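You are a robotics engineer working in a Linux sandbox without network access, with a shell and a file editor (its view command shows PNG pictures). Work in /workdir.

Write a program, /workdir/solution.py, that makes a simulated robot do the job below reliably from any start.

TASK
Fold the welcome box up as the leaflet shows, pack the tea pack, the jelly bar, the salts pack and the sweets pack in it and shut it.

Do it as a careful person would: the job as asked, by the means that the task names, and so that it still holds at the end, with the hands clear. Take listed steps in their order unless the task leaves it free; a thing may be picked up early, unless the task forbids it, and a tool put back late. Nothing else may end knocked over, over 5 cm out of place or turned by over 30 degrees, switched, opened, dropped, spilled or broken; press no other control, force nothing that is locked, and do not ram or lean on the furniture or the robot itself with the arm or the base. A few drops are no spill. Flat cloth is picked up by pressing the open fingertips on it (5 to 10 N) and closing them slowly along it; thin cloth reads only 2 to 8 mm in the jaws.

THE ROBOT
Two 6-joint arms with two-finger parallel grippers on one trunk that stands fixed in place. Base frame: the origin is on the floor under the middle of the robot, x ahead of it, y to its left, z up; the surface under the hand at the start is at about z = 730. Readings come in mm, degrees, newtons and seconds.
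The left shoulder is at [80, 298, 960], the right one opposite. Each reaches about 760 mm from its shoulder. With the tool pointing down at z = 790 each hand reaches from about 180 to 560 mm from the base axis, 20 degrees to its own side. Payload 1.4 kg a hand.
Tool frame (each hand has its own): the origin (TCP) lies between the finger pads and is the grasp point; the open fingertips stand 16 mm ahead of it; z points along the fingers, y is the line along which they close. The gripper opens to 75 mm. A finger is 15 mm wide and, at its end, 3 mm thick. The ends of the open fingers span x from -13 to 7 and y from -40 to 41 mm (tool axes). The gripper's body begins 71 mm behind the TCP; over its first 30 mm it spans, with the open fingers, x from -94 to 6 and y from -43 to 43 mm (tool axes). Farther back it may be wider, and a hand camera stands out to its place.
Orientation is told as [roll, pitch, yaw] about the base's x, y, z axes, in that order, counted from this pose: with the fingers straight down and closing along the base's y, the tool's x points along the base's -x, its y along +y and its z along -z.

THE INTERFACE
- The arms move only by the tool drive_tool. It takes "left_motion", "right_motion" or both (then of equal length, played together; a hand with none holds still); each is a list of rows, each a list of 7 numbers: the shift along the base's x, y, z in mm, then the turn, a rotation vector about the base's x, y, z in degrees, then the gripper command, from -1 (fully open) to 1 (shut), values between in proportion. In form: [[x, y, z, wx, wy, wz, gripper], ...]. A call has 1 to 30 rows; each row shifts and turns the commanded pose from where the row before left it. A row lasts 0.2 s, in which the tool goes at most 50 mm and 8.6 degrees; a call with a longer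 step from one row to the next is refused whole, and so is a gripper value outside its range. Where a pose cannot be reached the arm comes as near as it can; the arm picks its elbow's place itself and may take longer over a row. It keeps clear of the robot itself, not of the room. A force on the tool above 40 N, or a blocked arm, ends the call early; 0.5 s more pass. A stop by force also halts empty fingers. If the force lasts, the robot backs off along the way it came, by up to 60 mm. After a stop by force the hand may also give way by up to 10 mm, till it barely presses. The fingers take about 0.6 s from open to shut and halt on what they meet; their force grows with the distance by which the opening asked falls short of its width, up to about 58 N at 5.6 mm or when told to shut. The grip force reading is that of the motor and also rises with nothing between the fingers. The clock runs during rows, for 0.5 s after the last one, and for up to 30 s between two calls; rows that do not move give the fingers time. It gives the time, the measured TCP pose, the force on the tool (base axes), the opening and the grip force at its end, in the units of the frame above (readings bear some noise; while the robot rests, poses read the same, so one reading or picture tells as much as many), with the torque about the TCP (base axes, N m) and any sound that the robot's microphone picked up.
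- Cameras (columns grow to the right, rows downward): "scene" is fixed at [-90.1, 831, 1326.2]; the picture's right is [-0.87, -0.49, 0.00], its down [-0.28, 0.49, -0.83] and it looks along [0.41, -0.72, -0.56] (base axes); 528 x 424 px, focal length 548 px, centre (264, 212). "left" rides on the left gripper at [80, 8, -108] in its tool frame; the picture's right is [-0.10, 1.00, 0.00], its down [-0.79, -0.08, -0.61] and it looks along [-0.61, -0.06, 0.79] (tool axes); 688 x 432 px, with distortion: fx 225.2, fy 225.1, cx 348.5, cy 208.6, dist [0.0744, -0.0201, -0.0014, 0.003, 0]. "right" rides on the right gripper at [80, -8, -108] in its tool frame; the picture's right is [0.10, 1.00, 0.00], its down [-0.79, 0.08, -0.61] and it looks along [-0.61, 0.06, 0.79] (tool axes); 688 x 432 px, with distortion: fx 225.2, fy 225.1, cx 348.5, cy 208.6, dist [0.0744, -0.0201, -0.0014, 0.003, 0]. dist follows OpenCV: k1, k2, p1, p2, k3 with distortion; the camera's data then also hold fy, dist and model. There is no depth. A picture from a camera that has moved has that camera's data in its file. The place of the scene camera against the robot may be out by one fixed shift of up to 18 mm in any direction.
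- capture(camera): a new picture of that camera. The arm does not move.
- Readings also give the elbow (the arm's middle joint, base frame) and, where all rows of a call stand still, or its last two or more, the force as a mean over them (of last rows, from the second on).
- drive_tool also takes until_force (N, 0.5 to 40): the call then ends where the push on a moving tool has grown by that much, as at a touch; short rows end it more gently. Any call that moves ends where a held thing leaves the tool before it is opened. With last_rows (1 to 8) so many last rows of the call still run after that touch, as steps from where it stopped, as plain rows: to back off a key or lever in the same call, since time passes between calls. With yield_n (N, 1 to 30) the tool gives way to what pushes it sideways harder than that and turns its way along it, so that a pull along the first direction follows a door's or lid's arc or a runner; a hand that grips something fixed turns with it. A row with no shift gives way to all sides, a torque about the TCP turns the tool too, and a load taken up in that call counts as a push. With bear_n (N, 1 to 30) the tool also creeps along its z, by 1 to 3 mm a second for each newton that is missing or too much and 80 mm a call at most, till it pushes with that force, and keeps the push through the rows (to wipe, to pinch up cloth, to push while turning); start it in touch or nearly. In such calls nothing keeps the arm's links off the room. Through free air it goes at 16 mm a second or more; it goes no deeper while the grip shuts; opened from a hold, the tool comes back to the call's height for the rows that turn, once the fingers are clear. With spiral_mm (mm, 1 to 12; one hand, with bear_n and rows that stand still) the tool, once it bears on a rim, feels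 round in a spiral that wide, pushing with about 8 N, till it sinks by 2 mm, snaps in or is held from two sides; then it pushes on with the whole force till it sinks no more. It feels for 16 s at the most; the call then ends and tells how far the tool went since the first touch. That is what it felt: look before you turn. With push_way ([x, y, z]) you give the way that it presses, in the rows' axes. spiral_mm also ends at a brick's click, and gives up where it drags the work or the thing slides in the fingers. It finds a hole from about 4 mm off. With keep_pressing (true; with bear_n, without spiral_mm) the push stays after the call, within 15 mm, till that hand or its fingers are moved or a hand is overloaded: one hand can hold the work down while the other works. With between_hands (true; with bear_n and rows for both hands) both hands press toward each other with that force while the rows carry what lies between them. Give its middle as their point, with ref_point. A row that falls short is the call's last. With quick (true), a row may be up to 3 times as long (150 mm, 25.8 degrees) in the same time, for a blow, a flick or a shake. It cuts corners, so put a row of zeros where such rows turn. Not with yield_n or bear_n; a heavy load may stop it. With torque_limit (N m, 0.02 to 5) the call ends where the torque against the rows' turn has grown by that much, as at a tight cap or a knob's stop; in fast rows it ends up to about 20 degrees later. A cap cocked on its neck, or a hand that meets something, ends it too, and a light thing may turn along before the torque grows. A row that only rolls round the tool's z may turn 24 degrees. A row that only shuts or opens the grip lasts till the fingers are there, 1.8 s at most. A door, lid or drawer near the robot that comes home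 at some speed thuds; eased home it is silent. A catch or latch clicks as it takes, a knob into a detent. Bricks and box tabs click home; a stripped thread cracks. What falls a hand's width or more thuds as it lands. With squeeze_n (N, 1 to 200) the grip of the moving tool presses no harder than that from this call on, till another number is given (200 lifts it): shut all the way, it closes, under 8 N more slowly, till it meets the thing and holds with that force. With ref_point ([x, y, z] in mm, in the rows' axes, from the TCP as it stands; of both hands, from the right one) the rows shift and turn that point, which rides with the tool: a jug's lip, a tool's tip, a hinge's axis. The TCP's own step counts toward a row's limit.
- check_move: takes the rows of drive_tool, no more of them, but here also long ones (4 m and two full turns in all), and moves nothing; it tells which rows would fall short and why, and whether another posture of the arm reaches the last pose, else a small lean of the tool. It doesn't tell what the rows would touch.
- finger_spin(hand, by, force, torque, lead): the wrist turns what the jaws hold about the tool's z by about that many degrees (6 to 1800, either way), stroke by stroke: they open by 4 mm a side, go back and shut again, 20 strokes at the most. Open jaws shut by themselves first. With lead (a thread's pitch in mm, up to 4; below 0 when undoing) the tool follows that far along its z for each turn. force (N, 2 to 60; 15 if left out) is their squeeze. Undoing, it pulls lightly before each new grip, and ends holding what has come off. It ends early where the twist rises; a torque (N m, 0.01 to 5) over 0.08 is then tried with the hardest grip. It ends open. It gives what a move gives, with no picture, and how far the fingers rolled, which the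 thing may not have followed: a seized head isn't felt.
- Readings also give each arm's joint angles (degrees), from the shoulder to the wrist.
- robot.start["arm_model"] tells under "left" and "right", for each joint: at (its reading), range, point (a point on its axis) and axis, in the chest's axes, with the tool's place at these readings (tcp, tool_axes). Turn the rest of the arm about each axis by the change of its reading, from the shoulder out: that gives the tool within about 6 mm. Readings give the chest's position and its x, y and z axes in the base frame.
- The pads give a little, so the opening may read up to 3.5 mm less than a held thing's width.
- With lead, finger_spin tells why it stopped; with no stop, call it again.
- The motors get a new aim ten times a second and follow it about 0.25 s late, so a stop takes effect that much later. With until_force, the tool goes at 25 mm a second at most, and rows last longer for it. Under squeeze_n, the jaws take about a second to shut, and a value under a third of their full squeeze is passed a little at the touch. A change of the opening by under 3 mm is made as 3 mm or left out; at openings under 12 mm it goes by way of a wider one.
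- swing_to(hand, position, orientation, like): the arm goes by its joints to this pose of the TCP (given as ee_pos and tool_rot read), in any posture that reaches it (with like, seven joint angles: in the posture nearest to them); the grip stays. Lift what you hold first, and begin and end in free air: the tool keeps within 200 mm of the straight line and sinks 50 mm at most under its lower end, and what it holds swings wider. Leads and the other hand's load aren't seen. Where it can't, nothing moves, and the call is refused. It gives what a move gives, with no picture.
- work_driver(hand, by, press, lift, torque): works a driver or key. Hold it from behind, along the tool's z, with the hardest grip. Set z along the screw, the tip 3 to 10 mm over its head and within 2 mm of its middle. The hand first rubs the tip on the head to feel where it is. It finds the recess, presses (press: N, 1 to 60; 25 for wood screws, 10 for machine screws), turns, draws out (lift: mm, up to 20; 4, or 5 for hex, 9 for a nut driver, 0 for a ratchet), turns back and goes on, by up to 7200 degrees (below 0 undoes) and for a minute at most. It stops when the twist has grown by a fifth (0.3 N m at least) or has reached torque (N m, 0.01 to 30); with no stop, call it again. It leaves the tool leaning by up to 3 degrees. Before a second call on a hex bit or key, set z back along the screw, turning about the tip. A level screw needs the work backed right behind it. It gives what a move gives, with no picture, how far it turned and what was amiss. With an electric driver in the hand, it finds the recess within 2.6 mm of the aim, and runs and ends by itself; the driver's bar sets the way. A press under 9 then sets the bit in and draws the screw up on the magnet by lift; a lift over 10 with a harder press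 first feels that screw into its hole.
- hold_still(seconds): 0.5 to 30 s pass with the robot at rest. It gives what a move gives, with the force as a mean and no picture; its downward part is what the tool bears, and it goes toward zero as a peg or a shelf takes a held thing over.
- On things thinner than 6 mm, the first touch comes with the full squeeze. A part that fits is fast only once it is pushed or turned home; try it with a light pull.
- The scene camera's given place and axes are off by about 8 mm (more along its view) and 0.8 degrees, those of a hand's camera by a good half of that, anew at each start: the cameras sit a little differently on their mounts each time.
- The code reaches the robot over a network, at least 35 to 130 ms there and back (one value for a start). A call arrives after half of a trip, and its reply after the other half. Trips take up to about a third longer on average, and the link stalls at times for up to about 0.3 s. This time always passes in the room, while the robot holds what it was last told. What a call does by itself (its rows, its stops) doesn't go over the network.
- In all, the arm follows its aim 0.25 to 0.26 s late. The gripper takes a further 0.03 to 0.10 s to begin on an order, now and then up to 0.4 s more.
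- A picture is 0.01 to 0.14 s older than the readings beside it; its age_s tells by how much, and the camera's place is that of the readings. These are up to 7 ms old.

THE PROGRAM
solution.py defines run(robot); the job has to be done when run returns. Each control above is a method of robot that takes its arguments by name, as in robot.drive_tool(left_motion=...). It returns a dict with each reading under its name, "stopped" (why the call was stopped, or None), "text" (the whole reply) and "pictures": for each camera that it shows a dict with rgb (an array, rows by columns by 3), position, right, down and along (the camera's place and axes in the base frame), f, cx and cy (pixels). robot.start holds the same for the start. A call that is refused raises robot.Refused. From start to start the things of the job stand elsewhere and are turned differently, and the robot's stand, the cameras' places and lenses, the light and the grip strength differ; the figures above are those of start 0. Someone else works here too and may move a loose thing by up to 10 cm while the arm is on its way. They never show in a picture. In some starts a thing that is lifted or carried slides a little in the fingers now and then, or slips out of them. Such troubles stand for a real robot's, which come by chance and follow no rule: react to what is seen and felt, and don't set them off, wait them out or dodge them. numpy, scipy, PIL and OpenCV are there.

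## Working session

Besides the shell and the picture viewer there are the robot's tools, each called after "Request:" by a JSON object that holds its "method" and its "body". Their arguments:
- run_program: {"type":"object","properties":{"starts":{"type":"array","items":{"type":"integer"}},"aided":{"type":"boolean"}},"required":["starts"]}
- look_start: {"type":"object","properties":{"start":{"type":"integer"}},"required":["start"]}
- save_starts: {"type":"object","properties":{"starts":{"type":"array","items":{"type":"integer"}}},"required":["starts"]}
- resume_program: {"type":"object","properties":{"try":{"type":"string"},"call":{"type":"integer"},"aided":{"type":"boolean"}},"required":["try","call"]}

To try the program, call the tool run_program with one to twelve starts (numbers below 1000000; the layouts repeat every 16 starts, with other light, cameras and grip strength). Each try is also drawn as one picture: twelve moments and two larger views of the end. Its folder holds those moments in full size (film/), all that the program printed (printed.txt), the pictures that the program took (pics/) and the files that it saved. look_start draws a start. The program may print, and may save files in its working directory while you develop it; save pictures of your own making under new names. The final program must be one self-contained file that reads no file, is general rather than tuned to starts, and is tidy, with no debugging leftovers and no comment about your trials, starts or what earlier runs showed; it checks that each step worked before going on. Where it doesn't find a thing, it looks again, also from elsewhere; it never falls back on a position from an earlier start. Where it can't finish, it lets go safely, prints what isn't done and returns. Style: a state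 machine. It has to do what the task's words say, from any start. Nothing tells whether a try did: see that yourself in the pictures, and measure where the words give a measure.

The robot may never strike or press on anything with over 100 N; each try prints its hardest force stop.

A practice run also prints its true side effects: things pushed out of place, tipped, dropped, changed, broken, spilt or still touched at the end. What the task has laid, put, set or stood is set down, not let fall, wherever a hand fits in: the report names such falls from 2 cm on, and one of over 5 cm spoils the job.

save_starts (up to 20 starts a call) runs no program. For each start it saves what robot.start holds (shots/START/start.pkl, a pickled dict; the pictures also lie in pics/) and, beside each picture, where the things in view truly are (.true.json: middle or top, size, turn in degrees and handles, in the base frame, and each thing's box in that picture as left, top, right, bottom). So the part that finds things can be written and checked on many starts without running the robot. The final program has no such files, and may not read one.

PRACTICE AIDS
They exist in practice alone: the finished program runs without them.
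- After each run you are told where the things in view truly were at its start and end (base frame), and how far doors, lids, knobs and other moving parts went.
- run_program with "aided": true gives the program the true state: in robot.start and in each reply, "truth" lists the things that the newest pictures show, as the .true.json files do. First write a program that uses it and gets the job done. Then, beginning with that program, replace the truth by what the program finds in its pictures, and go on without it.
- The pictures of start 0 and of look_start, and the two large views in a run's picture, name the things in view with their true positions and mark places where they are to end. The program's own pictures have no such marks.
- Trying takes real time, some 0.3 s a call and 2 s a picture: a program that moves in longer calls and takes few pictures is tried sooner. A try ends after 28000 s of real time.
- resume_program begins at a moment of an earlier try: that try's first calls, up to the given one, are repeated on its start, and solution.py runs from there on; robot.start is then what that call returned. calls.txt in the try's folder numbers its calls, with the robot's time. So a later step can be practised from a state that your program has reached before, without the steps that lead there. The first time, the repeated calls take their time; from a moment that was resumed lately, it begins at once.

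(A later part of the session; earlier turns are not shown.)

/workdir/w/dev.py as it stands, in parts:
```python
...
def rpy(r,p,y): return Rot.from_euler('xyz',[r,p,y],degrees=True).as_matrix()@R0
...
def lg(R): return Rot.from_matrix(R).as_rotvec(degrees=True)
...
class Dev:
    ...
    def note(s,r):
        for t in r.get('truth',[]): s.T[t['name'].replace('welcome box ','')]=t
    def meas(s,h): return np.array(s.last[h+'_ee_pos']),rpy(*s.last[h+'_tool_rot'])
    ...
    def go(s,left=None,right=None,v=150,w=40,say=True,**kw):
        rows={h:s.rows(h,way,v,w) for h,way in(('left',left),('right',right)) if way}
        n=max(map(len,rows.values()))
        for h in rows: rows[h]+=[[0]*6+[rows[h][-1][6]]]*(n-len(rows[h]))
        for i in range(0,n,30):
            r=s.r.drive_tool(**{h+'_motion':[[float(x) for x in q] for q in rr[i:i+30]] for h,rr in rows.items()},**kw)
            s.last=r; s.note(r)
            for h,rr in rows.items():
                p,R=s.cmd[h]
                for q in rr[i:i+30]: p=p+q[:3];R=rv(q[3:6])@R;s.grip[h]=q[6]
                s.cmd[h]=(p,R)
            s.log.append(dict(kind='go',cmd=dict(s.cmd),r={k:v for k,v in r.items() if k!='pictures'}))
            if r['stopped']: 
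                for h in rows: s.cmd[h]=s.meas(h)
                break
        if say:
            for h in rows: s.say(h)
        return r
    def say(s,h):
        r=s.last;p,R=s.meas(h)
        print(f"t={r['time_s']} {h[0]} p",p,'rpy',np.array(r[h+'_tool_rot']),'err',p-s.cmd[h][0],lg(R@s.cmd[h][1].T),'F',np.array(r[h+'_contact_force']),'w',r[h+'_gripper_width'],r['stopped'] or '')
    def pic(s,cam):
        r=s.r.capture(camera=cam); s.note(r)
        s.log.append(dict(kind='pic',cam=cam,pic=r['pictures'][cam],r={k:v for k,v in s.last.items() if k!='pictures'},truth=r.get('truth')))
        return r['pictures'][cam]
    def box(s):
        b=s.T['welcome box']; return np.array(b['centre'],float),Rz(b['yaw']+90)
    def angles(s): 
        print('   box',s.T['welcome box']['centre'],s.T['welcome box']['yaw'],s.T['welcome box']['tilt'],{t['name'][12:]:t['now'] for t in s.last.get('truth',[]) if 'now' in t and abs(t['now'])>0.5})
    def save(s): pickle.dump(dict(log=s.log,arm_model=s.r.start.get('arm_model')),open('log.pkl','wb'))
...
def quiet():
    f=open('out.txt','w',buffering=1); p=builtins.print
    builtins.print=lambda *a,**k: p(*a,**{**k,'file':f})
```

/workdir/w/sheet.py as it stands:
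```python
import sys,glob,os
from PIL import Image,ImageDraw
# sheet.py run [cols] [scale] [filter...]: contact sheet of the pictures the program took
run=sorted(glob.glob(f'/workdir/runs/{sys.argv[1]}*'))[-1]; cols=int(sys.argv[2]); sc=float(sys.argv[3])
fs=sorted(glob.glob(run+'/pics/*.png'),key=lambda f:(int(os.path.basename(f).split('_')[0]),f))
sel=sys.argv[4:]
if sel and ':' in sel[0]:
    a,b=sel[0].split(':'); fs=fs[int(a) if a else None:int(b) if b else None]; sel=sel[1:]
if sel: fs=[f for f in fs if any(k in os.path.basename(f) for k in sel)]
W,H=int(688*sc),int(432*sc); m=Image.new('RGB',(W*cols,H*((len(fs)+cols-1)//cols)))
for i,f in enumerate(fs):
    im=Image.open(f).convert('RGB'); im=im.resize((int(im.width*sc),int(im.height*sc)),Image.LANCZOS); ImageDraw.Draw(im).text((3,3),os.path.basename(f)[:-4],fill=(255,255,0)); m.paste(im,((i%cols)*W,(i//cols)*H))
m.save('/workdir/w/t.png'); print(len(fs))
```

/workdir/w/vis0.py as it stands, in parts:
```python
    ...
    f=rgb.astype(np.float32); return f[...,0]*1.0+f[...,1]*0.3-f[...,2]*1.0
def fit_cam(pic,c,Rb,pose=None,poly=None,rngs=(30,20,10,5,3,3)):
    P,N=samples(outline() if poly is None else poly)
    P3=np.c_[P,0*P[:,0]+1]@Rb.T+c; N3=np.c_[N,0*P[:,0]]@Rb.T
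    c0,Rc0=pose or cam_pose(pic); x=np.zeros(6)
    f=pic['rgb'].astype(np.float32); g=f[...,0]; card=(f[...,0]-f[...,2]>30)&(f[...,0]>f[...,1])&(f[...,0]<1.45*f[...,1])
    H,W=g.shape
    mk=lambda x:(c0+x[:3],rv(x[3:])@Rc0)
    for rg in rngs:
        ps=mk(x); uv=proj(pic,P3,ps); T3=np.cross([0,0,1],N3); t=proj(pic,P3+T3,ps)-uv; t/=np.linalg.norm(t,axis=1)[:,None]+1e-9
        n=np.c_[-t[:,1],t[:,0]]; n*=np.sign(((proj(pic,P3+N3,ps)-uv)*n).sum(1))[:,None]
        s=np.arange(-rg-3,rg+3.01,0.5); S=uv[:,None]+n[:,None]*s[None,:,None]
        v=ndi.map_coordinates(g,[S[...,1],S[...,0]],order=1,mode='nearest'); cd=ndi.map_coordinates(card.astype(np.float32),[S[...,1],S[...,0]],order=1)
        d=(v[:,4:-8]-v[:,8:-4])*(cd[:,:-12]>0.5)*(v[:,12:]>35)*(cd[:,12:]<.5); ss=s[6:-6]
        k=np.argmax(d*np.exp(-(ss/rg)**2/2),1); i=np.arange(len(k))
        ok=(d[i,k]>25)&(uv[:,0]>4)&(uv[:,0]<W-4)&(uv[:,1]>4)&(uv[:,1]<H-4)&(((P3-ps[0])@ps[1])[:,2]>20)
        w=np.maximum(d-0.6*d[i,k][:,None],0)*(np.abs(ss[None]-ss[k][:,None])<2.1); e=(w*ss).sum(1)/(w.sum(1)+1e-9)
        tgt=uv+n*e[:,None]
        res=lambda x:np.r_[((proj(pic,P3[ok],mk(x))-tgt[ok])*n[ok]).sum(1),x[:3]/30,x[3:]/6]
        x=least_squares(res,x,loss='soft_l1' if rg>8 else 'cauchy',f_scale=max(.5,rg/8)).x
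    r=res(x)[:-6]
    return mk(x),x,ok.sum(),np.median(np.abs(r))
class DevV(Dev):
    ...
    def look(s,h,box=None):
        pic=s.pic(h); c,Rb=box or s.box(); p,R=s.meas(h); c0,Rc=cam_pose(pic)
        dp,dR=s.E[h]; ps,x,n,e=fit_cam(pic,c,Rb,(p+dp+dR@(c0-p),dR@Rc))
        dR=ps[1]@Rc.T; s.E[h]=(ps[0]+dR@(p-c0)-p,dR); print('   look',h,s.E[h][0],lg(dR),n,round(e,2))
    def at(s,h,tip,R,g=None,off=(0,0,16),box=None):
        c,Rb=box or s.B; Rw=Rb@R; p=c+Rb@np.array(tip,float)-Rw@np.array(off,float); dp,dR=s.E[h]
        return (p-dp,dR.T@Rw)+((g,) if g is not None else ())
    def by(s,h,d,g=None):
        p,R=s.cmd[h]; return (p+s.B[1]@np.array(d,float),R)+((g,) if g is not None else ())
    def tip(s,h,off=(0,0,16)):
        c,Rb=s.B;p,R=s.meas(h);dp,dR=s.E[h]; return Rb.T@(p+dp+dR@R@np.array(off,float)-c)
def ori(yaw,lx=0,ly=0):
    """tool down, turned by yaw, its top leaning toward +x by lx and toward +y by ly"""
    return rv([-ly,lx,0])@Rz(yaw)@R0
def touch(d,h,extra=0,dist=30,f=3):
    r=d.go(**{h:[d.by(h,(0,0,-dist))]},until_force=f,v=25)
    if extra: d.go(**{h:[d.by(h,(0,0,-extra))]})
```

View /workdir/w/t.png

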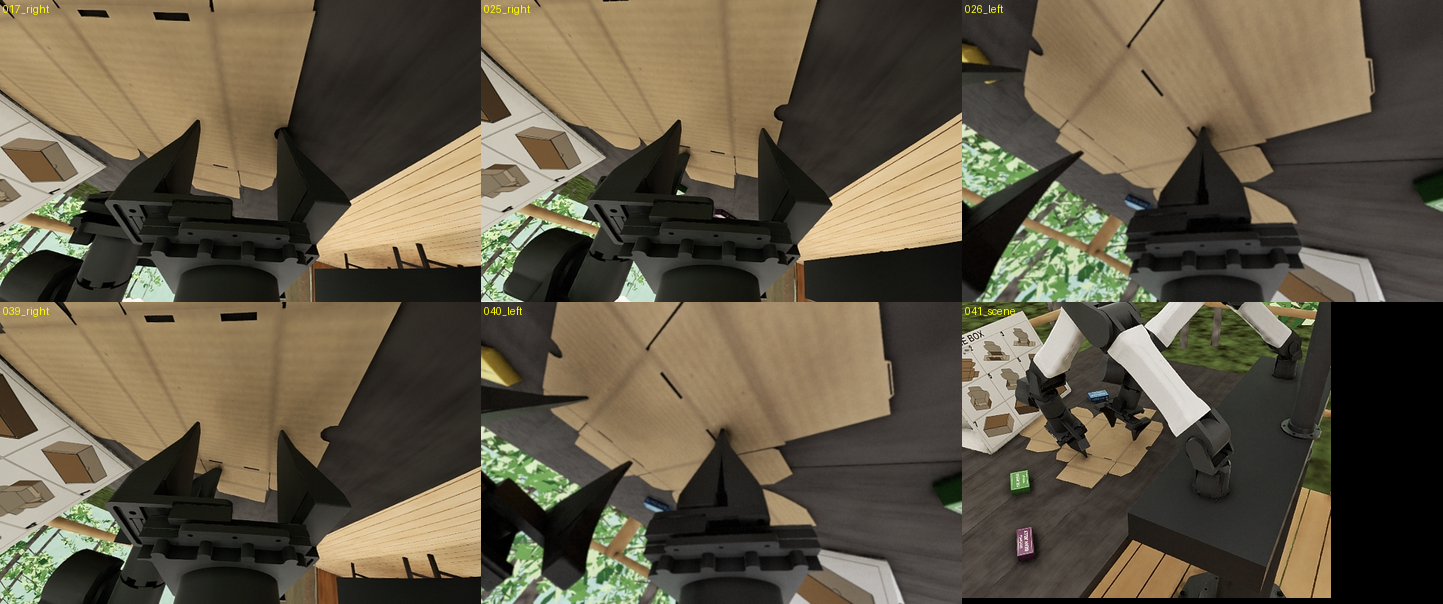

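```bash
cd /workdir; python3 - <<'E'
import pickle
for run in ('005','006'):
  L=pickle.load(open(f'runs/{run}_start0/log.pkl','rb'))['log']
  for l in L[:22]:
    if l['kind']=='go':
        r=l['r']; b=[t for t in r['truth'] if t['name']=='welcome box'][0]
        print(r['time_s'],r['left_ee_pos'],r['left_tool_rot'],r['left_contact_force'],b['centre'],b['yaw'],[k for k in r if 'sound' in k or 'hear' in k])
  print()
E
```

```text
3.0 [434.6, 193.6, 875.8] [-28.1, -9.7, -19.6] [-1.4, 0.1, 0.7] [411.0, 125.0, 731.0] -92.0 []
4.6 [435.1, 187.2, 772.4] [-33.4, -9.1, -14.5] [-1.2, 0.6, 0.5] [411.0, 125.0, 731.0] -92.0 []
5.6 [434.4, 185.8, 768.2] [-33.4, -8.6, -14.6] [-0.5, -0.4, 0.0] [411.0, 125.0, 731.0] -92.0 []
7.2 [434.6, 185.5, 754.9] [-33.5, -8.3, -14.5] [-0.6, -0.6, -0.3] [411.0, 125.0, 731.0] -92.0 []
8.0 [435.1, 185.5, 755.0] [-33.5, -8.4, -14.5] [0.3, -0.2, 0.2] [411.0, 125.0, 731.0] -92.0 []
8.8 [435.7, 184.5, 753.5] [-33.6, -8.1, -14.1] [-0.1, 2.9, 6.4] [411.0, 125.0, 731.0] -92.0 []
10.3 [434.6, 184.6, 755.5] [-33.8, -7.7, -13.9] [0.9, 0.0, 0.7] [411.0, 125.0, 731.0] -92.0 []
11.1 [435.1, 184.7, 755.1] [-33.8, -7.8, -13.9] [-1.4, 0.0, 1.2] [411.0, 125.0, 731.0] -92.0 []
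12.3 [435.2, 184.7, 755.1] [-33.8, -7.9, -13.9] [-0.5, 0.6, 0.4] [418.0, 116.0, 731.0] -90.0 []
13.2 [435.2, 184.7, 755.1] [-33.8, -7.9, -13.9] [0.9, -0.5, -0.1] [418.0, 116.0, 731.0] -90.0 []
14.0 [435.2, 184.7, 755.1] [-33.8, -7.9, -13.9] [-0.6, -0.2, -1.3] [418.0, 116.0, 731.0] -90.0 []
14.7 [435.1, 184.7, 755.1] [-33.8, -7.9, -13.9] [0.5, -0.4, 0.6] [418.0, 116.0, 731.0] -90.0 []
15.5 [435.1, 184.7, 755.1] [-33.8, -7.8, -13.9] [0.2, -0.3, 0.5] [418.0, 116.0, 731.0] -90.0 []
16.3 [435.1, 184.7, 755.0] [-33.8, -7.8, -13.9] [-0.2, 0.3, -0.4] [418.0, 116.0, 731.0] -90.0 []
17.0 [435.1, 184.7, 755.0] [-33.8, -7.8, -13.9] [-0.4, 0.9, 0.0] [418.0, 116.0, 731.0] -90.0 []

3.0 [444.9, 201.0, 877.0] [-18.4, -6.8, -20.5] [-1.8, 0.2, 0.6] [411.0, 125.0, 731.0] -92.0 []
4.6 [444.3, 201.8, 764.8] [-23.8, -6.7, -16.1] [-1.4, 0.5, 0.4] [411.0, 125.0, 731.0] -92.0 []
6.2 [444.2, 201.6, 753.2] [-23.9, -6.6, -16.0] [-0.1, 0.0, 0.5] [411.0, 125.0, 731.0] -92.0 []
6.9 [444.0, 201.2, 751.5] [-24.5, -6.7, -15.8] [-2.2, 1.7, 8.9] [411.0, 125.0, 731.0] -92.0 []
7.8 [444.1, 200.9, 751.7] [-24.9, -6.5, -15.4] [-1.3, 1.9, 7.3] [411.0, 125.0, 731.0] -92.0 []
9.4 [443.7, 200.6, 754.3] [-25.2, -6.3, -15.3] [0.6, 0.3, 0.1] [411.0, 125.0, 731.0] -92.0 []
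10.2 [444.1, 200.7, 754.2] [-25.2, -6.5, -15.3] [-0.2, 0.4, 0.1] [411.0, 125.0, 731.0] -92.0 []
10.9 [444.2, 200.7, 754.1] [-25.2, -6.5, -15.3] [0.7, -0.1, 0.4] [411.0, 125.0, 731.0] -92.0 []
11.7 [444.2, 200.7, 754.1] [-25.2, -6.5, -15.3] [-0.3, -0.8, -0.7] [416.0, 125.0, 731.0] -92.0 []
12.5 [444.2, 200.7, 754.1] [-25.2, -6.5, -15.3] [-0.9, -0.5, 0.2] [424.0, 95.0, 731.0] -85.0 []
13.2 [444.2, 200.7, 754.1] [-25.2, -6.5, -15.3] [0.0, 0.5, 0.1] [425.0, 94.0, 731.0] -85.0 []
14.1 [444.1, 200.7, 754.0] [-25.2, -6.5, -15.3] [0.3, 0.1, -0.5] [427.0, 88.0, 731.0] -84.0 []
14.9 [444.1, 200.7, 754.0] [-25.2, -6.5, -15.3] [0.4, -0.9, 0.3] [427.0, 88.0, 731.0] -84.0 []
15.6 [444.1, 200.7, 754.0] [-25.2, -6.5, -15.3] [0.1, -0.5, -0.7] [427.0, 88.0, 731.0] -84.0 []
16.4 [444.1, 200.7, 754.0] [-25.2, -6.5, -15.3] [0.5, 0.4, -0.2] [427.0, 88.0, 731.0] -84.0 []
17.2 [444.1, 200.7, 754.0] [-25.2, -6.5, -15.3] [0.6, 0.4, 0.0] [427.0, 88.0, 731.0] -84.0 []
17.9 [444.0, 200.7, 753.9] [-25.2, -6.5, -15.3] [0.2, 0.4, -0.6] [427.0, 88.0, 731.0] -84.0 []
```

```bash
cd /workdir; python3 - <<'E'
s=open('w/dev.py').read()
s=s.replace("for h in rows: s.cmd[h]=s.meas(h)\n                break","for h in ('left','right'): s.cmd[h]=s.meas(h)\n                break")
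s=s.replace("""print(f"t={r['time_s']} {h[0]} p",p,'rpy',np.array(r[h+'_tool_rot']),'err',p-s.cmd[h][0],lg(R@s.cmd[h][1].T),'F',np.array(r[h+'_contact_force']),'w',r[h+'_gripper_width'],r['stopped'] or '')""",
"""o='left' if h=='right' else 'right'
        print(f"{s.n} t={r['time_s']} {h[0]}",s.where(h),'err',p-s.cmd[h][0],'F',np.array(r[h+'_contact_force']),'w',r[h+'_gripper_width'],'oFz',r[o+'_contact_force'][2],(r['stopped'] or '')[:60],s.extra(),s.ang())
    def where(s,h): return s.meas(h)[0]
    def extra(s): return [l for l in s.last['text'].split('\\n') if not l.startswith(('time','left_','right_','chest')) and 'joints allow' not in l and not l.startswith('stopped in')] or ''
    def ang(s):
        if 'welcome box' not in s.T: return ''
        b=s.T['welcome box']; sh=lambda n:''.join(w[0] for w in n.split()).upper()
        return f"B{[round(x) for x in b['centre']]}{b['yaw']:.0f}/{b['tilt']} "+' '.join(f"{sh(t['name'][12:])}={t['now']:.0f}" for t in s.last.get('truth',[]) if 'now' in t and abs(t['now'])>0.5)""")
s=s.replace("s.last=r; s.note(r)\n","s.last=r; s.note(r); s.n+=1\n").replace("r=s.r.capture(camera=cam); s.note(r)","r=s.r.capture(camera=cam); s.note(r); s.n+=1; s.last={**s.last,'truth':r.get('truth',[])}")
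open('w/dev.py','w').write(s)
E
cat >> w/vis0.py <<'E'
DevV.off={'left':(0,0,16),'right':(0,0,16)}
DevV.where=lambda s,h: s.tip(h,s.off[h]) if hasattr(s,'B') else s.meas(h)[0]
def hold(d,h,f=14):
    d.go(**{h:[d.by(h,(0,0,0))]*6},bear_n=f,keep_pressing=True,push_way=[0,0,-1]); d.cmd[h]=d.meas(h)
E
cat > solution.py <<'E'
import sys; sys.path.insert(0,'/workdir/w')
from vis0 import *
def run(robot):
    quiet(); d=DevV(robot); d.B=d.box()
    RL=ori(-20,0,25); RR=ori(90,-15,-15); oR=(0,37.5,16); d.off['right']=oR; Y=-35
    d.go(left=[d.at('left',(30,30,130),RL,1)],right=[d.at('right',(-125,-70,130),RR,-1,oR)],v=200)
    d.look('left'); d.look('right')
    d.go(left=[d.at('left',(30,10,15),RL,1)],right=[d.at('right',(-123,Y,30),RR,-1,oR)])
    touch(d,'left'); hold(d,'left'); d.B=d.box(); d.look('right')
    d.go(right=[d.at('right',(-123,Y,15),RR,-1,oR)])
    touch(d,'right',5)
    for i in range(4):
        d.go(right=[d.by('right',(10,0,0))],v=60)
    d.pic('right')
    for i in range(5):
        d.go(right=[d.by('right',(1,0,6))])
    d.pic('right');d.pic('left')
    for x,z in((-80,25),(-60,35),(-45,35),(-30,30),(-15,20)):
        d.go(right=[d.at('right',(x,Y,z),RR,-1,oR)],v=60)
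        d.go(right=[d.at('right',(x-35,Y,z),RR,-1,oR)],v=60)
    d.pic('right');d.pic('left');d.pic('scene');d.angles()
    d.save()
E
cat > w/show.sh <<'E'
#!/bin/bash
# show.sh [tail lines] [cols] [scale] [range] 
cd /workdir; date; r=$(ls -d runs/* | tail -1); tail -n ${1:-60} $r/out.txt | sed 's/  */ /g; s/\[ /[/g; s/ \]/]/g' | cut -c1-260; shift; [ -n "$1" ] && python3 w/sheet.py $(basename $r) "$@"
E
chmod +x w/show.sh
```

```text
(no output)
```

Request:
{"method": "run_program", "body": {"starts": [13], "aided": true}}

```text
start 13: the program ran to its end; ended at 35 s after 35 calls; force stops 0; side effects: welcome box is still touched; picture: runs/007_start13/film.png
truly, at the start (base frame, mm): welcome box middle [361.0, -5.0, 731.0], turned -91.0 degrees; tea pack middle [442.0, 287.0, 738.0], turned -10.0 degrees; welcome box inside top [365.0, -6.0, 732.0], turned -91.0 degrees; jelly bar middle [342.0, 247.0, 738.0], turned -78.0 degrees; salts pack middle [350.0, -344.0, 738.0], turned 119.0 degrees; sweets pack middle [513.0, -325.0, 738.0], turned 50.0 degrees; welcome box right wall top middle [358.0, -158.0, 731.0], turned to 0.0 degrees (shut 90.0, open 0.0); welcome box right outer wall middle [359.0, -127.0, 731.0], turned to -0.0 degrees (shut 90.0, open 0.0); welcome box right inner wall middle [358.0, -189.0, 731.0], turned to 0.0 degrees (shut 90.0, open 0.0); welcome box right back ear middle [442.0, -122.0, 731.0], turned to 0.0 degrees (shut 90.0, open 0.0); welcome box right front ear middle [276.0, -120.0, 731.0], turned to -0.0 degrees (shut 90.0, open 0.0); welcome box left front ear middle [280.0, 111.0, 731.0], turned to -0.0 degrees (shut 90.0, open 0.0); welcome box left outer wall middle [363.0, 116.0, 731.0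], turned to -0.0 degrees (shut 90.0, open 0.0); welcome box left wall top middle [363.0, 147.0, 731.0], turned to 0.0 degrees (shut 90.0, open 0.0); welcome box left inner wall middle [364.0, 178.0, 731.0], turned to 0.0 degrees (shut 90.0, open 0.0); welcome box back wall middle [445.0, -7.0, 731.0], turned to -0.0 degrees (shut 90.0, open 0.0)
truly, at the end (base frame, mm): welcome box middle [371.0, -17.0, 731.0], turned -88.0 degrees; tea pack middle [442.0, 287.0, 738.0], turned -10.0 degrees; welcome box inside top [375.0, -16.0, 732.0], turned -88.0 degrees; jelly bar middle [342.0, 247.0, 738.0], turned -78.0 degrees; salts pack middle [350.0, -344.0, 738.0], turned 119.0 degrees; sweets pack middle [513.0, -325.0, 738.0], turned 50.0 degrees; welcome box back wall middle [456.0, -13.0, 731.0], turned to 0.0 degrees (shut 90.0, open 0.0); welcome box front wall middle [287.0, -20.0, 731.0], turned to -0.0 degrees (shut 90.0, open 0.0); welcome box right outer wall middle [376.0, -138.0, 731.0], turned to 0.0 degrees (shut 90.0, open 0.0); welcome box left back ear middle [449.0, 102.0, 731.0], turned to 0.0 degrees (shut 90.0, open 0.0); welcome box left outer wall middle [366.0, 105.0, 731.0], turned to 0.1 degrees (shut 90.0, open 0.0); welcome box right front ear middle [293.0, -135.0, 731.0], turned to 0.0 degrees (shut 90.0, open 0.0); welcome box right wall top middle [377.0, -169.0, 731.0], turned to 0.0 degrees (shut 90.0, open 0.0); welcome box left wall top middle [365.0, 136.0, 731.0], turned to -0.0 degrees (shut 90.0, open 0.0); welcome box lid middle [539.0, -10.0, 731.0], turned to -0.0 degrees (shut 90.0, open 0.0); welcome box right back ear middle [459.0, -129.0, 731.0], turned to 0.1 degrees (shut 90.0, open 0.0)
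truly, parts that move: welcome box right wall top turns from 90 (shut) to 0 (open) degrees: 0 at the start, 0 to 0 on the way, 0 at the end; welcome box right outer wall turns from 90 (shut) to 0 (open) degrees: -0 at the start, -0 to 0.1 on the way, 0 at the end; welcome box right inner wall turns from 90 (shut) to 0 (open) degrees: 0 at the start, 0 to 0 on the way, 0 at the end; welcome box right back ear turns from 90 (shut) to 0 (open) degrees: 0 at the start, 0 to 0.1 on the way, 0.1 at the end; welcome box right front ear turns from 90 (shut) to 0 (open) degrees: -0 at the start, -0 to -0 on the way, 0 at the end; welcome box left front ear turns from 90 (shut) to 0 (open) degrees: -0 at the start, -0 to -0 on the way, 0 at the end; welcome box left outer wall turns from 90 (shut) to 0 (open) degrees: -0 at the start, -0 to 0.1 on the way, 0.1 at the end; welcome box left wall top turns from 90 (shut) to 0 (open) degrees: 0 at the start, 0 to 0 on the way, -0 at the end
```

```bash
/workdir/w/show.sh 60 3 0.7 -6:
```

```text
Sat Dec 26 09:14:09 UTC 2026
1 t=3.0 l [28.8 30.3 129.8] err [-1.1 0.3 -0.2] F [0. 0.4 -0.4] w 0.0 oFz 0.4 B[361, -5, 731]-91/0 
1 t=3.0 r [-125.8 -70. 129.8] err [-0.7 -0.2 -0.3] F [0.3 1.4 0.4] w 74.9 oFz -0.4 B[361, -5, 731]-91/0 
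 look left [-3.4 3.4 -1.9] [0.8 5.4 6.2] 200 0.31
 look right [-6.4 7.7 -2.6] [-0.2 -1.9 -1.4] 214 0.21
4 t=4.9 l [31.4 12. 17.1] err [1.4 2. 2.1] F [0.1 -0.6 0.5] w 0.0 oFz 0.0 B[361, -5, 731]-91/0 
4 t=4.9 r [-123.7 -34.9 31.2] err [-0.8 -0.1 1.1] F [0.2 -0.4 0.] w 74.9 oFz 0.5 B[361, -5, 731]-91/0 
5 t=6.7 l [30.9 11. 1.2] err [0. 0. 0.] F [0.4 -0.1 1.5] w 0.0 oFz 0.3 stopped in row 6 (left hand): the force on the tool changed B[361, -6, 731]-91/0 
6 t=8.5 l [30.3 9.8 -1.2] err [-0.5 -0.9 -2.6] F [-1.6 4.9 9.7] w 0.0 oFz 0.0 B[361, -6, 731]-91/0 
 look right [-8.3 6.8 -5.7] [0.4 -2.3 -2.] 109 0.17
8 t=9.6 r [-124.3 -35.8 15.2] err [-1.4 -0.8 0.2] F [-0.8 -0.1 1.] w 74.9 oFz 13.4 B[361, -6, 731]-91/0 
9 t=11.5 r [-122.6 -33.9 -5.7] err [0. 0. 0.] F [0.4 0.6 -0.9] w 74.9 oFz 11.2 stopped in row 6 (right hand): the force on the tool changed B[362, -9, 731]-91/0 
10 t=12.3 r [-122.6 -34.2 -6.3] err [0. -0.3 4.4] F [-1.1 -2. 5.9] w 74.9 oFz 14.3 B[362, -9, 731]-91/0 
11 t=13.2 r [-121.5 -34.5 -6.1] err [-8.2 -0.3 3.6] F [-3.1 -1.6 5.1] w 74.9 oFz 15.7 B[362, -9, 731]-91/0 
12 t=14.0 r [-121.5 -34.3 -6.4] err [-17.4 0. 2.2] F [-4.1 -0.6 5.4] w 74.9 oFz 12.0 B[362, -9, 731]-91/0 
13 t=14.8 r [-120.7 -34.6 -6.3] err [-25.8 0. 1.1] F [-6.1 -0.4 7.8] w 74.9 oFz 13.8 B[362, -9, 731]-91/0 
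14 t=15.7 r [-117.2 -35.2 -6.2] err [-31.7 -0.4 0.3] F [-5.5 -0.4 7.5] w 74.9 oFz 14.1 B[362, -9, 731]-91/0 
16 t=16.7 r [-111.9 -38.9 -5.9] err [-27.8 -4.1 -4.8] F [-3.8 -0.3 4.] w 74.9 oFz 14.1 B[366, -12, 731]-90/0 
17 t=17.6 r [-105.4 -42.3 -4.6] err [-22.8 -7.3 -8.8] F [-2.7 -0.5 -1.5] w 74.9 oFz 15.7 B[371, -16, 731]-88/0 
18 t=18.4 r [-88.9 -36.6 5.6] err [-8.6 -2.2 -2.6] F [0.4 0.6 -1.5] w 74.9 oFz 14.8 B[371, -16, 731]-88/0 
19 t=19.2 r [-82.5 -34. 11.7] err [-3.6 0.1 -2.] F [0.3 -0.3 -0.4] w 74.9 oFz 13.4 B[371, -16, 731]-88/0 
20 t=20.0 r [-81.3 -33.9 17.4] err [-3.5 0.2 -2.2] F [0.5 -0.8 -0.7] w 74.9 oFz 13.1 B[371, -16, 731]-88/0 
23 t=21.2 r [-81.1 -34. 23.9] err [-1.1 0.9 -1.2] F [-0.4 0.5 0.] w 74.9 oFz 13.5 B[371, -16, 731]-88/0 
24 t=22.4 r [-115.8 -36.7 24.1] err [-0.7 -1.6 -1.] F [0.8 0.1 -0.1] w 74.9 oFz 12.2 B[371, -16, 731]-88/0 
25 t=24.1 r [-61.6 -36. 35.6] err [-1.8 -1. 0.7] F [-0.8 -0.8 0.4] w 74.9 oFz 13.0 B[371, -16, 731]-88/0 
26 t=25.3 r [-95.2 -36.9 33.4] err [-0.1 -1.7 -1.8] F [0.6 0.1 -0.5] w 74.9 oFz 13.9 B[371, -16, 731]-88/0 
27 t=27.0 r [-45.8 -35.5 35.5] err [-0.9 -0.5 0.6] F [0.2 -0.2 0.1] w 74.9 oFz 13.5 B[371, -16, 731]-88/0 
28 t=28.2 r [-79.5 -37.5 33.3] err [0.6 -2.4 -1.9] F [0.4 0.4 -0.3] w 74.9 oFz 13.9 B[371, -16, 731]-88/0 
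29 t=29.9 r [-31.9 -36.5 30.9] err [-2. -1.5 1.] F [-1.4 -1.3 0.6] w 74.9 oFz 14.1 B[371, -16, 731]-88/0 
30 t=31.1 r [-66.1 -36.9 28.7] err [-1. -1.7 -1.5] F [1.2 -0.3 -0.6] w 74.9 oFz 13.9 B[371, -16, 731]-88/0 
31 t=32.8 r [-15.3 -35.8 21.9] err [-0.5 -0.8 2.1] F [-0.3 -0.3 -0.7] w 74.9 oFz 13.0 B[371, -16, 731]-88/0 
32 t=34.0 r [-51.3 -37.4 18.4] err [-1.2 -2.2 -1.8] F [1.4 -0.5 -0.1] w 74.9 oFz 13.3 B[371, -16, 731]-88/0 
 box [371.0, -17.0, 731.0] -88.0 0 {}
6
```

View /workdir/w/t.png

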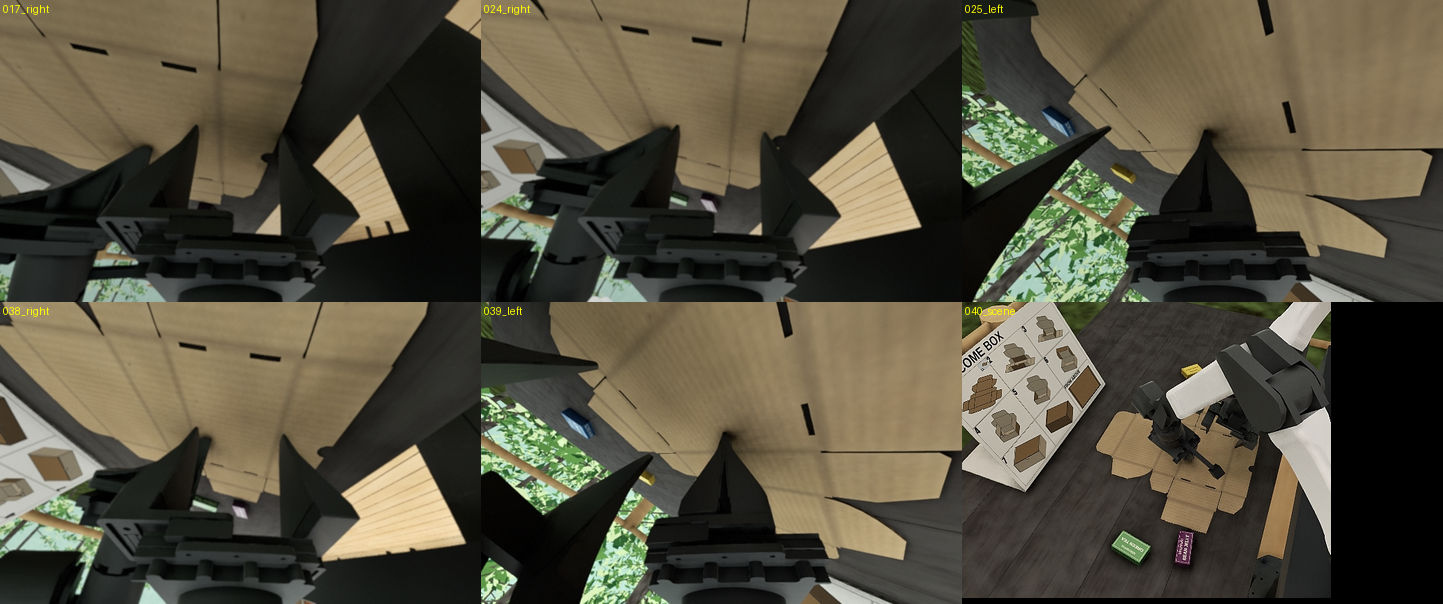

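```bash
cd /workdir; cat >> w/vis0.py <<'E'
def gw(w): return float(np.clip(1-2*w/75,-1,1))
E
cat > solution.py <<'E'
import sys; sys.path.insert(0,'/workdir/w')
from vis0 import *
def run(robot):
    quiet(); d=DevV(robot); d.B=d.box(); h='right'; Y=-35
    d.go(left=[([300,400,960],rpy(0,0,0))],right=[d.at(h,(-84,Y,130),ori(90),-1)],v=200)
    d.look(h)
    d.go(right=[d.at(h,(-84,Y,20),ori(90),-1)]); d.B=d.box(); d.look(h)
    d.go(right=[d.at(h,(-84,Y,15),ori(90),-1)])
    touch(d,h); z=d.tip(h)[2]
    d.go(right=[d.by(h,(0,0,-16))]); d.pic(h)
    d.go(right=[d.by(h,(0,0,0),gw(66))]*3); d.pic(h)
    d.go(right=[d.by(h,(0,0,0),gw(62))]*3); d.pic(h)
    for a,w in ((5,60),(10,58),(15,56),(20,52),(25,45),(25,35),(25,20)):
        d.go(right=[d.at(h,(-52,Y,z-16),ori(90,-a),gw(w),(0,-w/2,16))]*3); d.pic(h)
    d.go(right=[d.by(h,(0,0,0),-1)]*3); 
    d.go(right=[d.by(h,(0,0,80))]); d.pic(h)
    d.save()
E
```

```text
(no output)
```

Request:
{"method": "run_program", "body": {"starts": [13], "aided": true}}

```text
start 13: the program ran to its end; ended at 25 s after 29 calls; force stops 0; side effects: none; picture: runs/008_start13/film.png
truly, at the start (base frame, mm): welcome box middle [361.0, -5.0, 731.0], turned -91.0 degrees; tea pack middle [442.0, 287.0, 738.0], turned -10.0 degrees; welcome box inside top [365.0, -6.0, 732.0], turned -91.0 degrees; jelly bar middle [342.0, 247.0, 738.0], turned -78.0 degrees; salts pack middle [350.0, -344.0, 738.0], turned 119.0 degrees; sweets pack middle [513.0, -325.0, 738.0], turned 50.0 degrees; welcome box right wall top middle [358.0, -158.0, 731.0], turned to 0.0 degrees (shut 90.0, open 0.0); welcome box right outer wall middle [359.0, -127.0, 731.0], turned to -0.0 degrees (shut 90.0, open 0.0); welcome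 box right inner wall middle [358.0, -189.0, 731.0], turned to 0.0 degrees (shut 90.0, open 0.0); welcome box right back ear middle [442.0, -122.0, 731.0], turned to 0.0 degrees (shut 90.0, open 0.0); welcome box right front ear middle [276.0, -120.0, 731.0], turned to -0.0 degrees (shut 90.0, open 0.0); welcome box left front ear middle [280.0, 111.0, 731.0], turned to -0.0 degrees (shut 90.0, open 0.0); welcome box left outer wall middle [363.0, 116.0, 731.0], turned to -0.0 degrees (shut 90.0, open 0.0); welcome box left wall top middle [363.0, 147.0, 731.0], turned to 0.0 degrees (shut 90.0, open 0.0); welcome box left inner wall middle [364.0, 178.0, 731.0], turned to 0.0 degrees (shut 90.0, open 0.0); welcome box back wall middle [445.0, -7.0, 731.0], turned to -0.0 degrees (shut 90.0, open 0.0)
truly, at the end (base frame, mm): welcome box middle [361.0, -5.0, 731.0], turned -91.0 degrees; tea pack middle [442.0, 287.0, 738.0], turned -10.0 degrees; welcome box inside top [365.0, -6.0, 732.0], turned -91.0 degrees; jelly bar middle [342.0, 247.0, 738.0], turned -78.0 degrees; salts pack middle [350.0, -344.0, 738.0], turned 119.0 degrees; sweets pack middle [513.0, -325.0, 738.0], turned 50.0 degrees; welcome box right front ear middle [276.0, -120.0, 731.0], turned to -0.0 degrees (shut 90.0, open 0.0); welcome box front wall middle [277.0, -4.0, 731.0], turned to 0.0 degrees (shut 90.0, open 0.0); welcome box right outer wall middle [359.0, -127.0, 731.0], turned to -0.0 degrees (shut 90.0, open 0.0); welcome box right wall top middle [358.0, -158.0, 731.0], turned to 0.0 degrees (shut 90.0, open 0.0); welcome box right inner wall middle [358.0, -189.0, 731.0], turned to 0.0 degrees (shut 90.0, open 0.0); welcome box right back ear middle [442.0, -122.0, 731.0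], turned to 0.0 degrees (shut 90.0, open 0.0); welcome box back wall middle [445.0, -7.0, 731.0], turned to -0.0 degrees (shut 90.0, open 0.0); welcome box left front ear middle [280.0, 111.0, 731.0], turned to -0.0 degrees (shut 90.0, open 0.0); welcome box left outer wall middle [363.0, 116.0, 731.0], turned to -0.0 degrees (shut 90.0, open 0.0); welcome box left wall top middle [363.0, 147.0, 731.0], turned to 0.0 degrees (shut 90.0, open 0.0)
truly, parts that move: welcome box right wall top turns from 90 (shut) to 0 (open) degrees: 0 at the start, 0 to 0 on the way, 0 at the end; welcome box right outer wall turns from 90 (shut) to 0 (open) degrees: -0 at the start, -0 to -0 on the way, -0 at the end; welcome box right inner wall turns from 90 (shut) to 0 (open) degrees: 0 at the start, 0 to 0 on the way, 0 at the end; welcome box right back ear turns from 90 (shut) to 0 (open) degrees: 0 at the start, 0 to 0 on the way, 0 at the end; welcome box right front ear turns from 90 (shut) to 0 (open) degrees: -0 at the start, -0 to -0 on the way, -0 at the end; welcome box left front ear turns from 90 (shut) to 0 (open) degrees: -0 at the start, -0 to -0 on the way, -0 at the end; welcome box left outer wall turns from 90 (shut) to 0 (open) degrees: -0 at the start, -0 to -0 on the way, -0 at the end; welcome box left wall top turns from 90 (shut) to 0 (open) degrees: 0 at the start, 0 to 0 on the way, 0 at the end
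```

```bash
/workdir/w/show.sh 60 4 0.6 -12:
```

```text
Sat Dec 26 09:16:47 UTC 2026
1 t=3.0 l [-67.9 405.4 214.] err [0.2 1.4 1.] F [0.5 0.4 -0.3] w 74.9 oFz 0.5 B[361, -5, 731]-91/0 
1 t=3.0 r [-84. -35.2 131.9] err [-0.1 -0.3 1.9] F [-0.1 0.8 0.5] w 74.9 oFz -0.3 B[361, -5, 731]-91/0 
 look right [-4.7 4.2 -3.9] [0. -2.1 -1.2] 181 0.24
3 t=4.7 r [-84.3 -33.9 22.4] err [-0.4 1. 2.4] F [-0.7 0.2 0.] w 74.9 oFz -1.4 B[361, -5, 731]-91/0 
 look right [-24.1 27.6 -85.6] [27.8 -3.3 -6.3] 80 0.23
5 t=6.5 r [-84.7 -35.5 16.7] err [-0.7 -0.6 1.7] F [-0.3 -1.4 0.2] w 74.9 oFz 0.6 B[361, -5, 731]-91/0 
6 t=8.3 r [-84.3 -35.1 -13.] err [-0.3 -0.2 2.] F [1. 1.4 -0.6] w 74.9 oFz -0.1 B[361, -5, 731]-91/0 
7 t=9.2 r [-85.1 -34.4 -30.3] err [-1.1 0.5 0.7] F [-0.1 -0.3 1.1] w 74.9 oFz 0.3 B[361, -5, 731]-91/0 
9 t=10.8 r [-85.2 -36.4 -31.7] err [-1.2 -1.4 -0.7] F [-0.1 -0.7 0.1] w 66.0 oFz 1.2 B[361, -5, 731]-91/0 
11 t=12.2 r [-84.8 -36.1 -31.4] err [-0.8 -1.1 -0.4] F [-0.5 0. 0.] w 61.9 oFz -0.3 B[361, -5, 731]-91/0 
13 t=13.7 r [-83.1 -36.6 -34.1] err [-1.1 -1.6 -2.4] F [-0.3 0.3 -0.5] w 59.0 oFz 0.3 B[361, -5, 731]-91/0 
15 t=15.1 r [-82. -36.4 -36.] err [-1.4 -1.4 -1.9] F [0.5 -0.8 0.1] w 59.0 oFz -0.1 B[361, -5, 731]-91/0 
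17 t=16.5 r [-80.1 -36. -38.3] err [-1. -1. -2.] F [0.5 0.1 -1.6] w 55.9 oFz -0.3 B[361, -5, 731]-91/0 
19 t=17.9 r [-77.6 -36.6 -39.9] err [-1.1 -1.5 -1.9] F [1. -0.1 0.2] w 52.1 oFz -0.4 B[361, -5, 731]-91/0 
21 t=19.3 r [-73.7 -37.4 -40.4] err [-1.2 -2.4 -1.8] F [0.1 -0.4 -1.1] w 45.1 oFz -0.5 B[361, -5, 731]-91/0 
23 t=20.6 r [-70. -35.8 -38.2] err [-2.1 -0.7 -1.7] F [-0.3 0.8 -0.7] w 35.0 oFz 0.0 B[361, -5, 731]-91/0 
25 t=22.0 r [-63. -35.1 -35.1] err [-1.9 -0.1 -1.8] F [0. -0.1 -0.9] w 19.9 oFz 0.3 B[361, -5, 731]-91/0 
27 t=23.8 r [-62.7 -35.1 -34.7] err [-1.6 -0.1 -1.4] F [-0.7 -0.1 -0.1] w 74.4 oFz 0.1 B[361, -5, 731]-91/0 
28 t=25.1 r [-62.6 -35.8 42.7] err [-1.5 -0.8 -4.] F [0.8 0.5 -0.6] w 74.4 oFz 0.6 B[361, -5, 731]-91/0 
12
```

View /workdir/w/t.png

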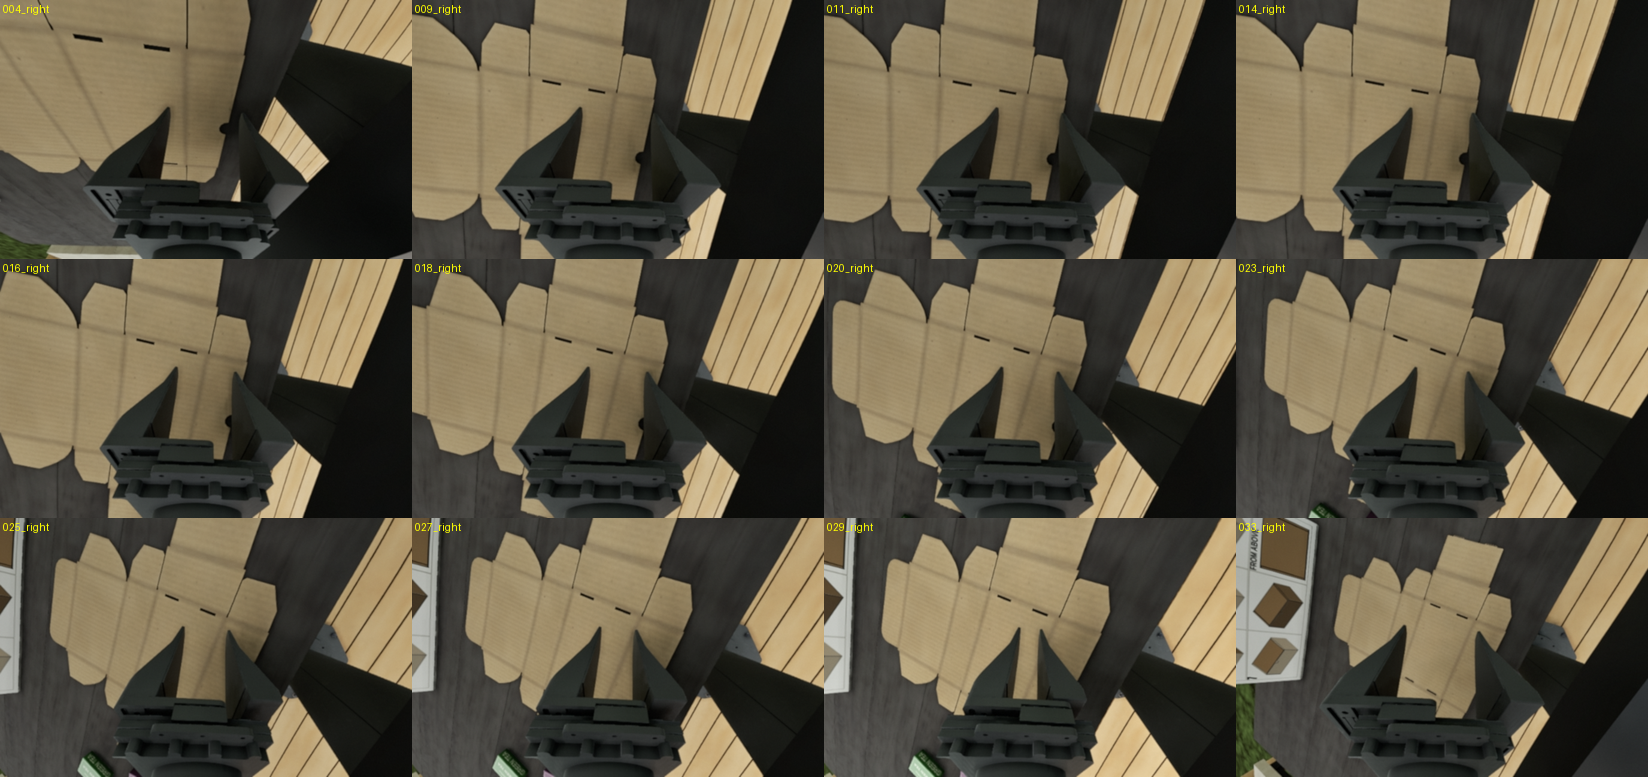

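```bash
cd /workdir; python3 - <<'E'
s=open('w/vis0.py').read()
s=s.replace("def fit_cam(pic,c,Rb,pose=None,poly=None,rngs=(30,20,10,5,3,3)):","def fit_cam(pic,c,Rb,pose=None,poly=None,rngs=(30,20,10,5,3,3),sig=(30,6)):")
s=s.replace("x[:3]/30,x[3:]/6]","x[:3]/sig[0],x[3:]/sig[1]]")
s=s.replace("    P3=np.c_[P,0*P[:,0]+1]","    for sx in(1,-1):\n        for sy in(1,-1):\n            for x in(21,25,29,33,37): P=np.vstack([P,[sx*x,sy*85],[sx*x,sy*89.5]]);N=np.vstack([N,[0,sy],[0,-sy]])\n    P3=np.c_[P,0*P[:,0]+1]")
s=s.replace("(p+dp+dR@(c0-p),dR@Rc))","(p+dp+dR@(c0-p),dR@Rc),**(dict(rngs=(10,6,4,3),sig=(2,0.5)) if dp.any() else {}))")
open('w/vis0.py','w').write(s)
E
sed -i 's/d.go(right=\[d.at(h,(-84,Y,20),ori(90),-1)\])/d.go(right=[d.at(h,(-84,Y,50),ori(90),-1)])/' solution.py
```

```text
(no output)
```

Request:
{"method": "run_program", "body": {"starts": [13], "aided": true}}

```text
start 13: the program ran to its end; ended at 24 s after 29 calls; force stops 1, the hardest at 40 N; side effects: none; picture: runs/009_start13/film.png
truly, at the start (base frame, mm): welcome box middle [361.0, -5.0, 731.0], turned -91.0 degrees; tea pack middle [442.0, 287.0, 738.0], turned -10.0 degrees; welcome box inside top [365.0, -6.0, 732.0], turned -91.0 degrees; jelly bar middle [342.0, 247.0, 738.0], turned -78.0 degrees; salts pack middle [350.0, -344.0, 738.0], turned 119.0 degrees; sweets pack middle [513.0, -325.0, 738.0], turned 50.0 degrees; welcome box right wall top middle [358.0, -158.0, 731.0], turned to 0.0 degrees (shut 90.0, open 0.0); welcome box right outer wall middle [359.0, -127.0, 731.0], turned to -0.0 degrees (shut 90.0, open 0.0); welcome box right inner wall middle [358.0, -189.0, 731.0], turned to 0.0 degrees (shut 90.0, open 0.0); welcome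 box right back ear middle [442.0, -122.0, 731.0], turned to 0.0 degrees (shut 90.0, open 0.0); welcome box right front ear middle [276.0, -120.0, 731.0], turned to -0.0 degrees (shut 90.0, open 0.0); welcome box left front ear middle [280.0, 111.0, 731.0], turned to -0.0 degrees (shut 90.0, open 0.0); welcome box left outer wall middle [363.0, 116.0, 731.0], turned to -0.0 degrees (shut 90.0, open 0.0); welcome box left wall top middle [363.0, 147.0, 731.0], turned to 0.0 degrees (shut 90.0, open 0.0); welcome box left inner wall middle [364.0, 178.0, 731.0], turned to 0.0 degrees (shut 90.0, open 0.0); welcome box back wall middle [445.0, -7.0, 731.0], turned to -0.0 degrees (shut 90.0, open 0.0)
truly, at the end (base frame, mm): welcome box middle [394.0, -6.0, 731.0], turned -92.0 degrees; tea pack middle [442.0, 287.0, 738.0], turned -10.0 degrees; welcome box inside top [398.0, -6.0, 732.0], turned -92.0 degrees; jelly bar middle [342.0, 247.0, 738.0], turned -78.0 degrees; salts pack middle [350.0, -344.0, 738.0], turned 119.0 degrees; sweets pack middle [513.0, -325.0, 738.0], turned 50.0 degrees; welcome box front wall middle [310.0, -3.0, 731.0], turned to -0.4 degrees (shut 90.0, open 0.0); welcome box right front ear middle [307.0, -119.0, 732.0], turned to 0.9 degrees (shut 90.0, open 0.0); welcome box right outer wall middle [390.0, -128.0, 731.0], turned to 0.1 degrees (shut 90.0, open 0.0); welcome box left front ear middle [315.0, 112.0, 731.0], turned to 0.5 degrees (shut 90.0, open 0.0); welcome box right wall top middle [389.0, -158.0, 731.0], turned to 0.1 degrees (shut 90.0, open 0.0); welcome box right inner wall middle [388.0, -189.0, 731.0], turned to 0.0 degrees (shut 90.0, open 0.0); welcome box left outer wall middle [398.0, 116.0, 731.0], turned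 to 0.0 degrees (shut 90.0, open 0.0); welcome box back wall middle [478.0, -8.0, 731.0], turned to 0.1 degrees (shut 90.0, open 0.0); welcome box right back ear middle [473.0, -124.0, 731.0], turned to 0.2 degrees (shut 90.0, open 0.0); welcome box left wall top middle [399.0, 147.0, 731.0], turned to 0.0 degrees (shut 90.0, open 0.0)
truly, parts that move: welcome box right wall top turns from 90 (shut) to 0 (open) degrees: 0 at the start, -0.1 to 0.1 on the way, 0.1 at the end; welcome box right outer wall turns from 90 (shut) to 0 (open) degrees: -0 at the start, -0 to 0.1 on the way, 0.1 at the end; welcome box right inner wall turns from 90 (shut) to 0 (open) degrees: 0 at the start, 0 to 0 on the way, 0 at the end; welcome box right back ear turns from 90 (shut) to 0 (open) degrees: 0 at the start, 0 to 0.2 on the way, 0.2 at the end; welcome box right front ear turns from 90 (shut) to 0 (open) degrees: -0 at the start, -0 to 1 on the way, 0.9 at the end; welcome box left front ear turns from 90 (shut) to 0 (open) degrees: -0 at the start, -0 to 0.6 on the way, 0.5 at the end; welcome box left outer wall turns from 90 (shut) to 0 (open) degrees: -0 at the start, -0 to 0.8 on the way, 0 at the end; welcome box left wall top turns from 90 (shut) to 0 (open) degrees: 0 at the start, 0 to 0 on the way, 0 at the end
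```

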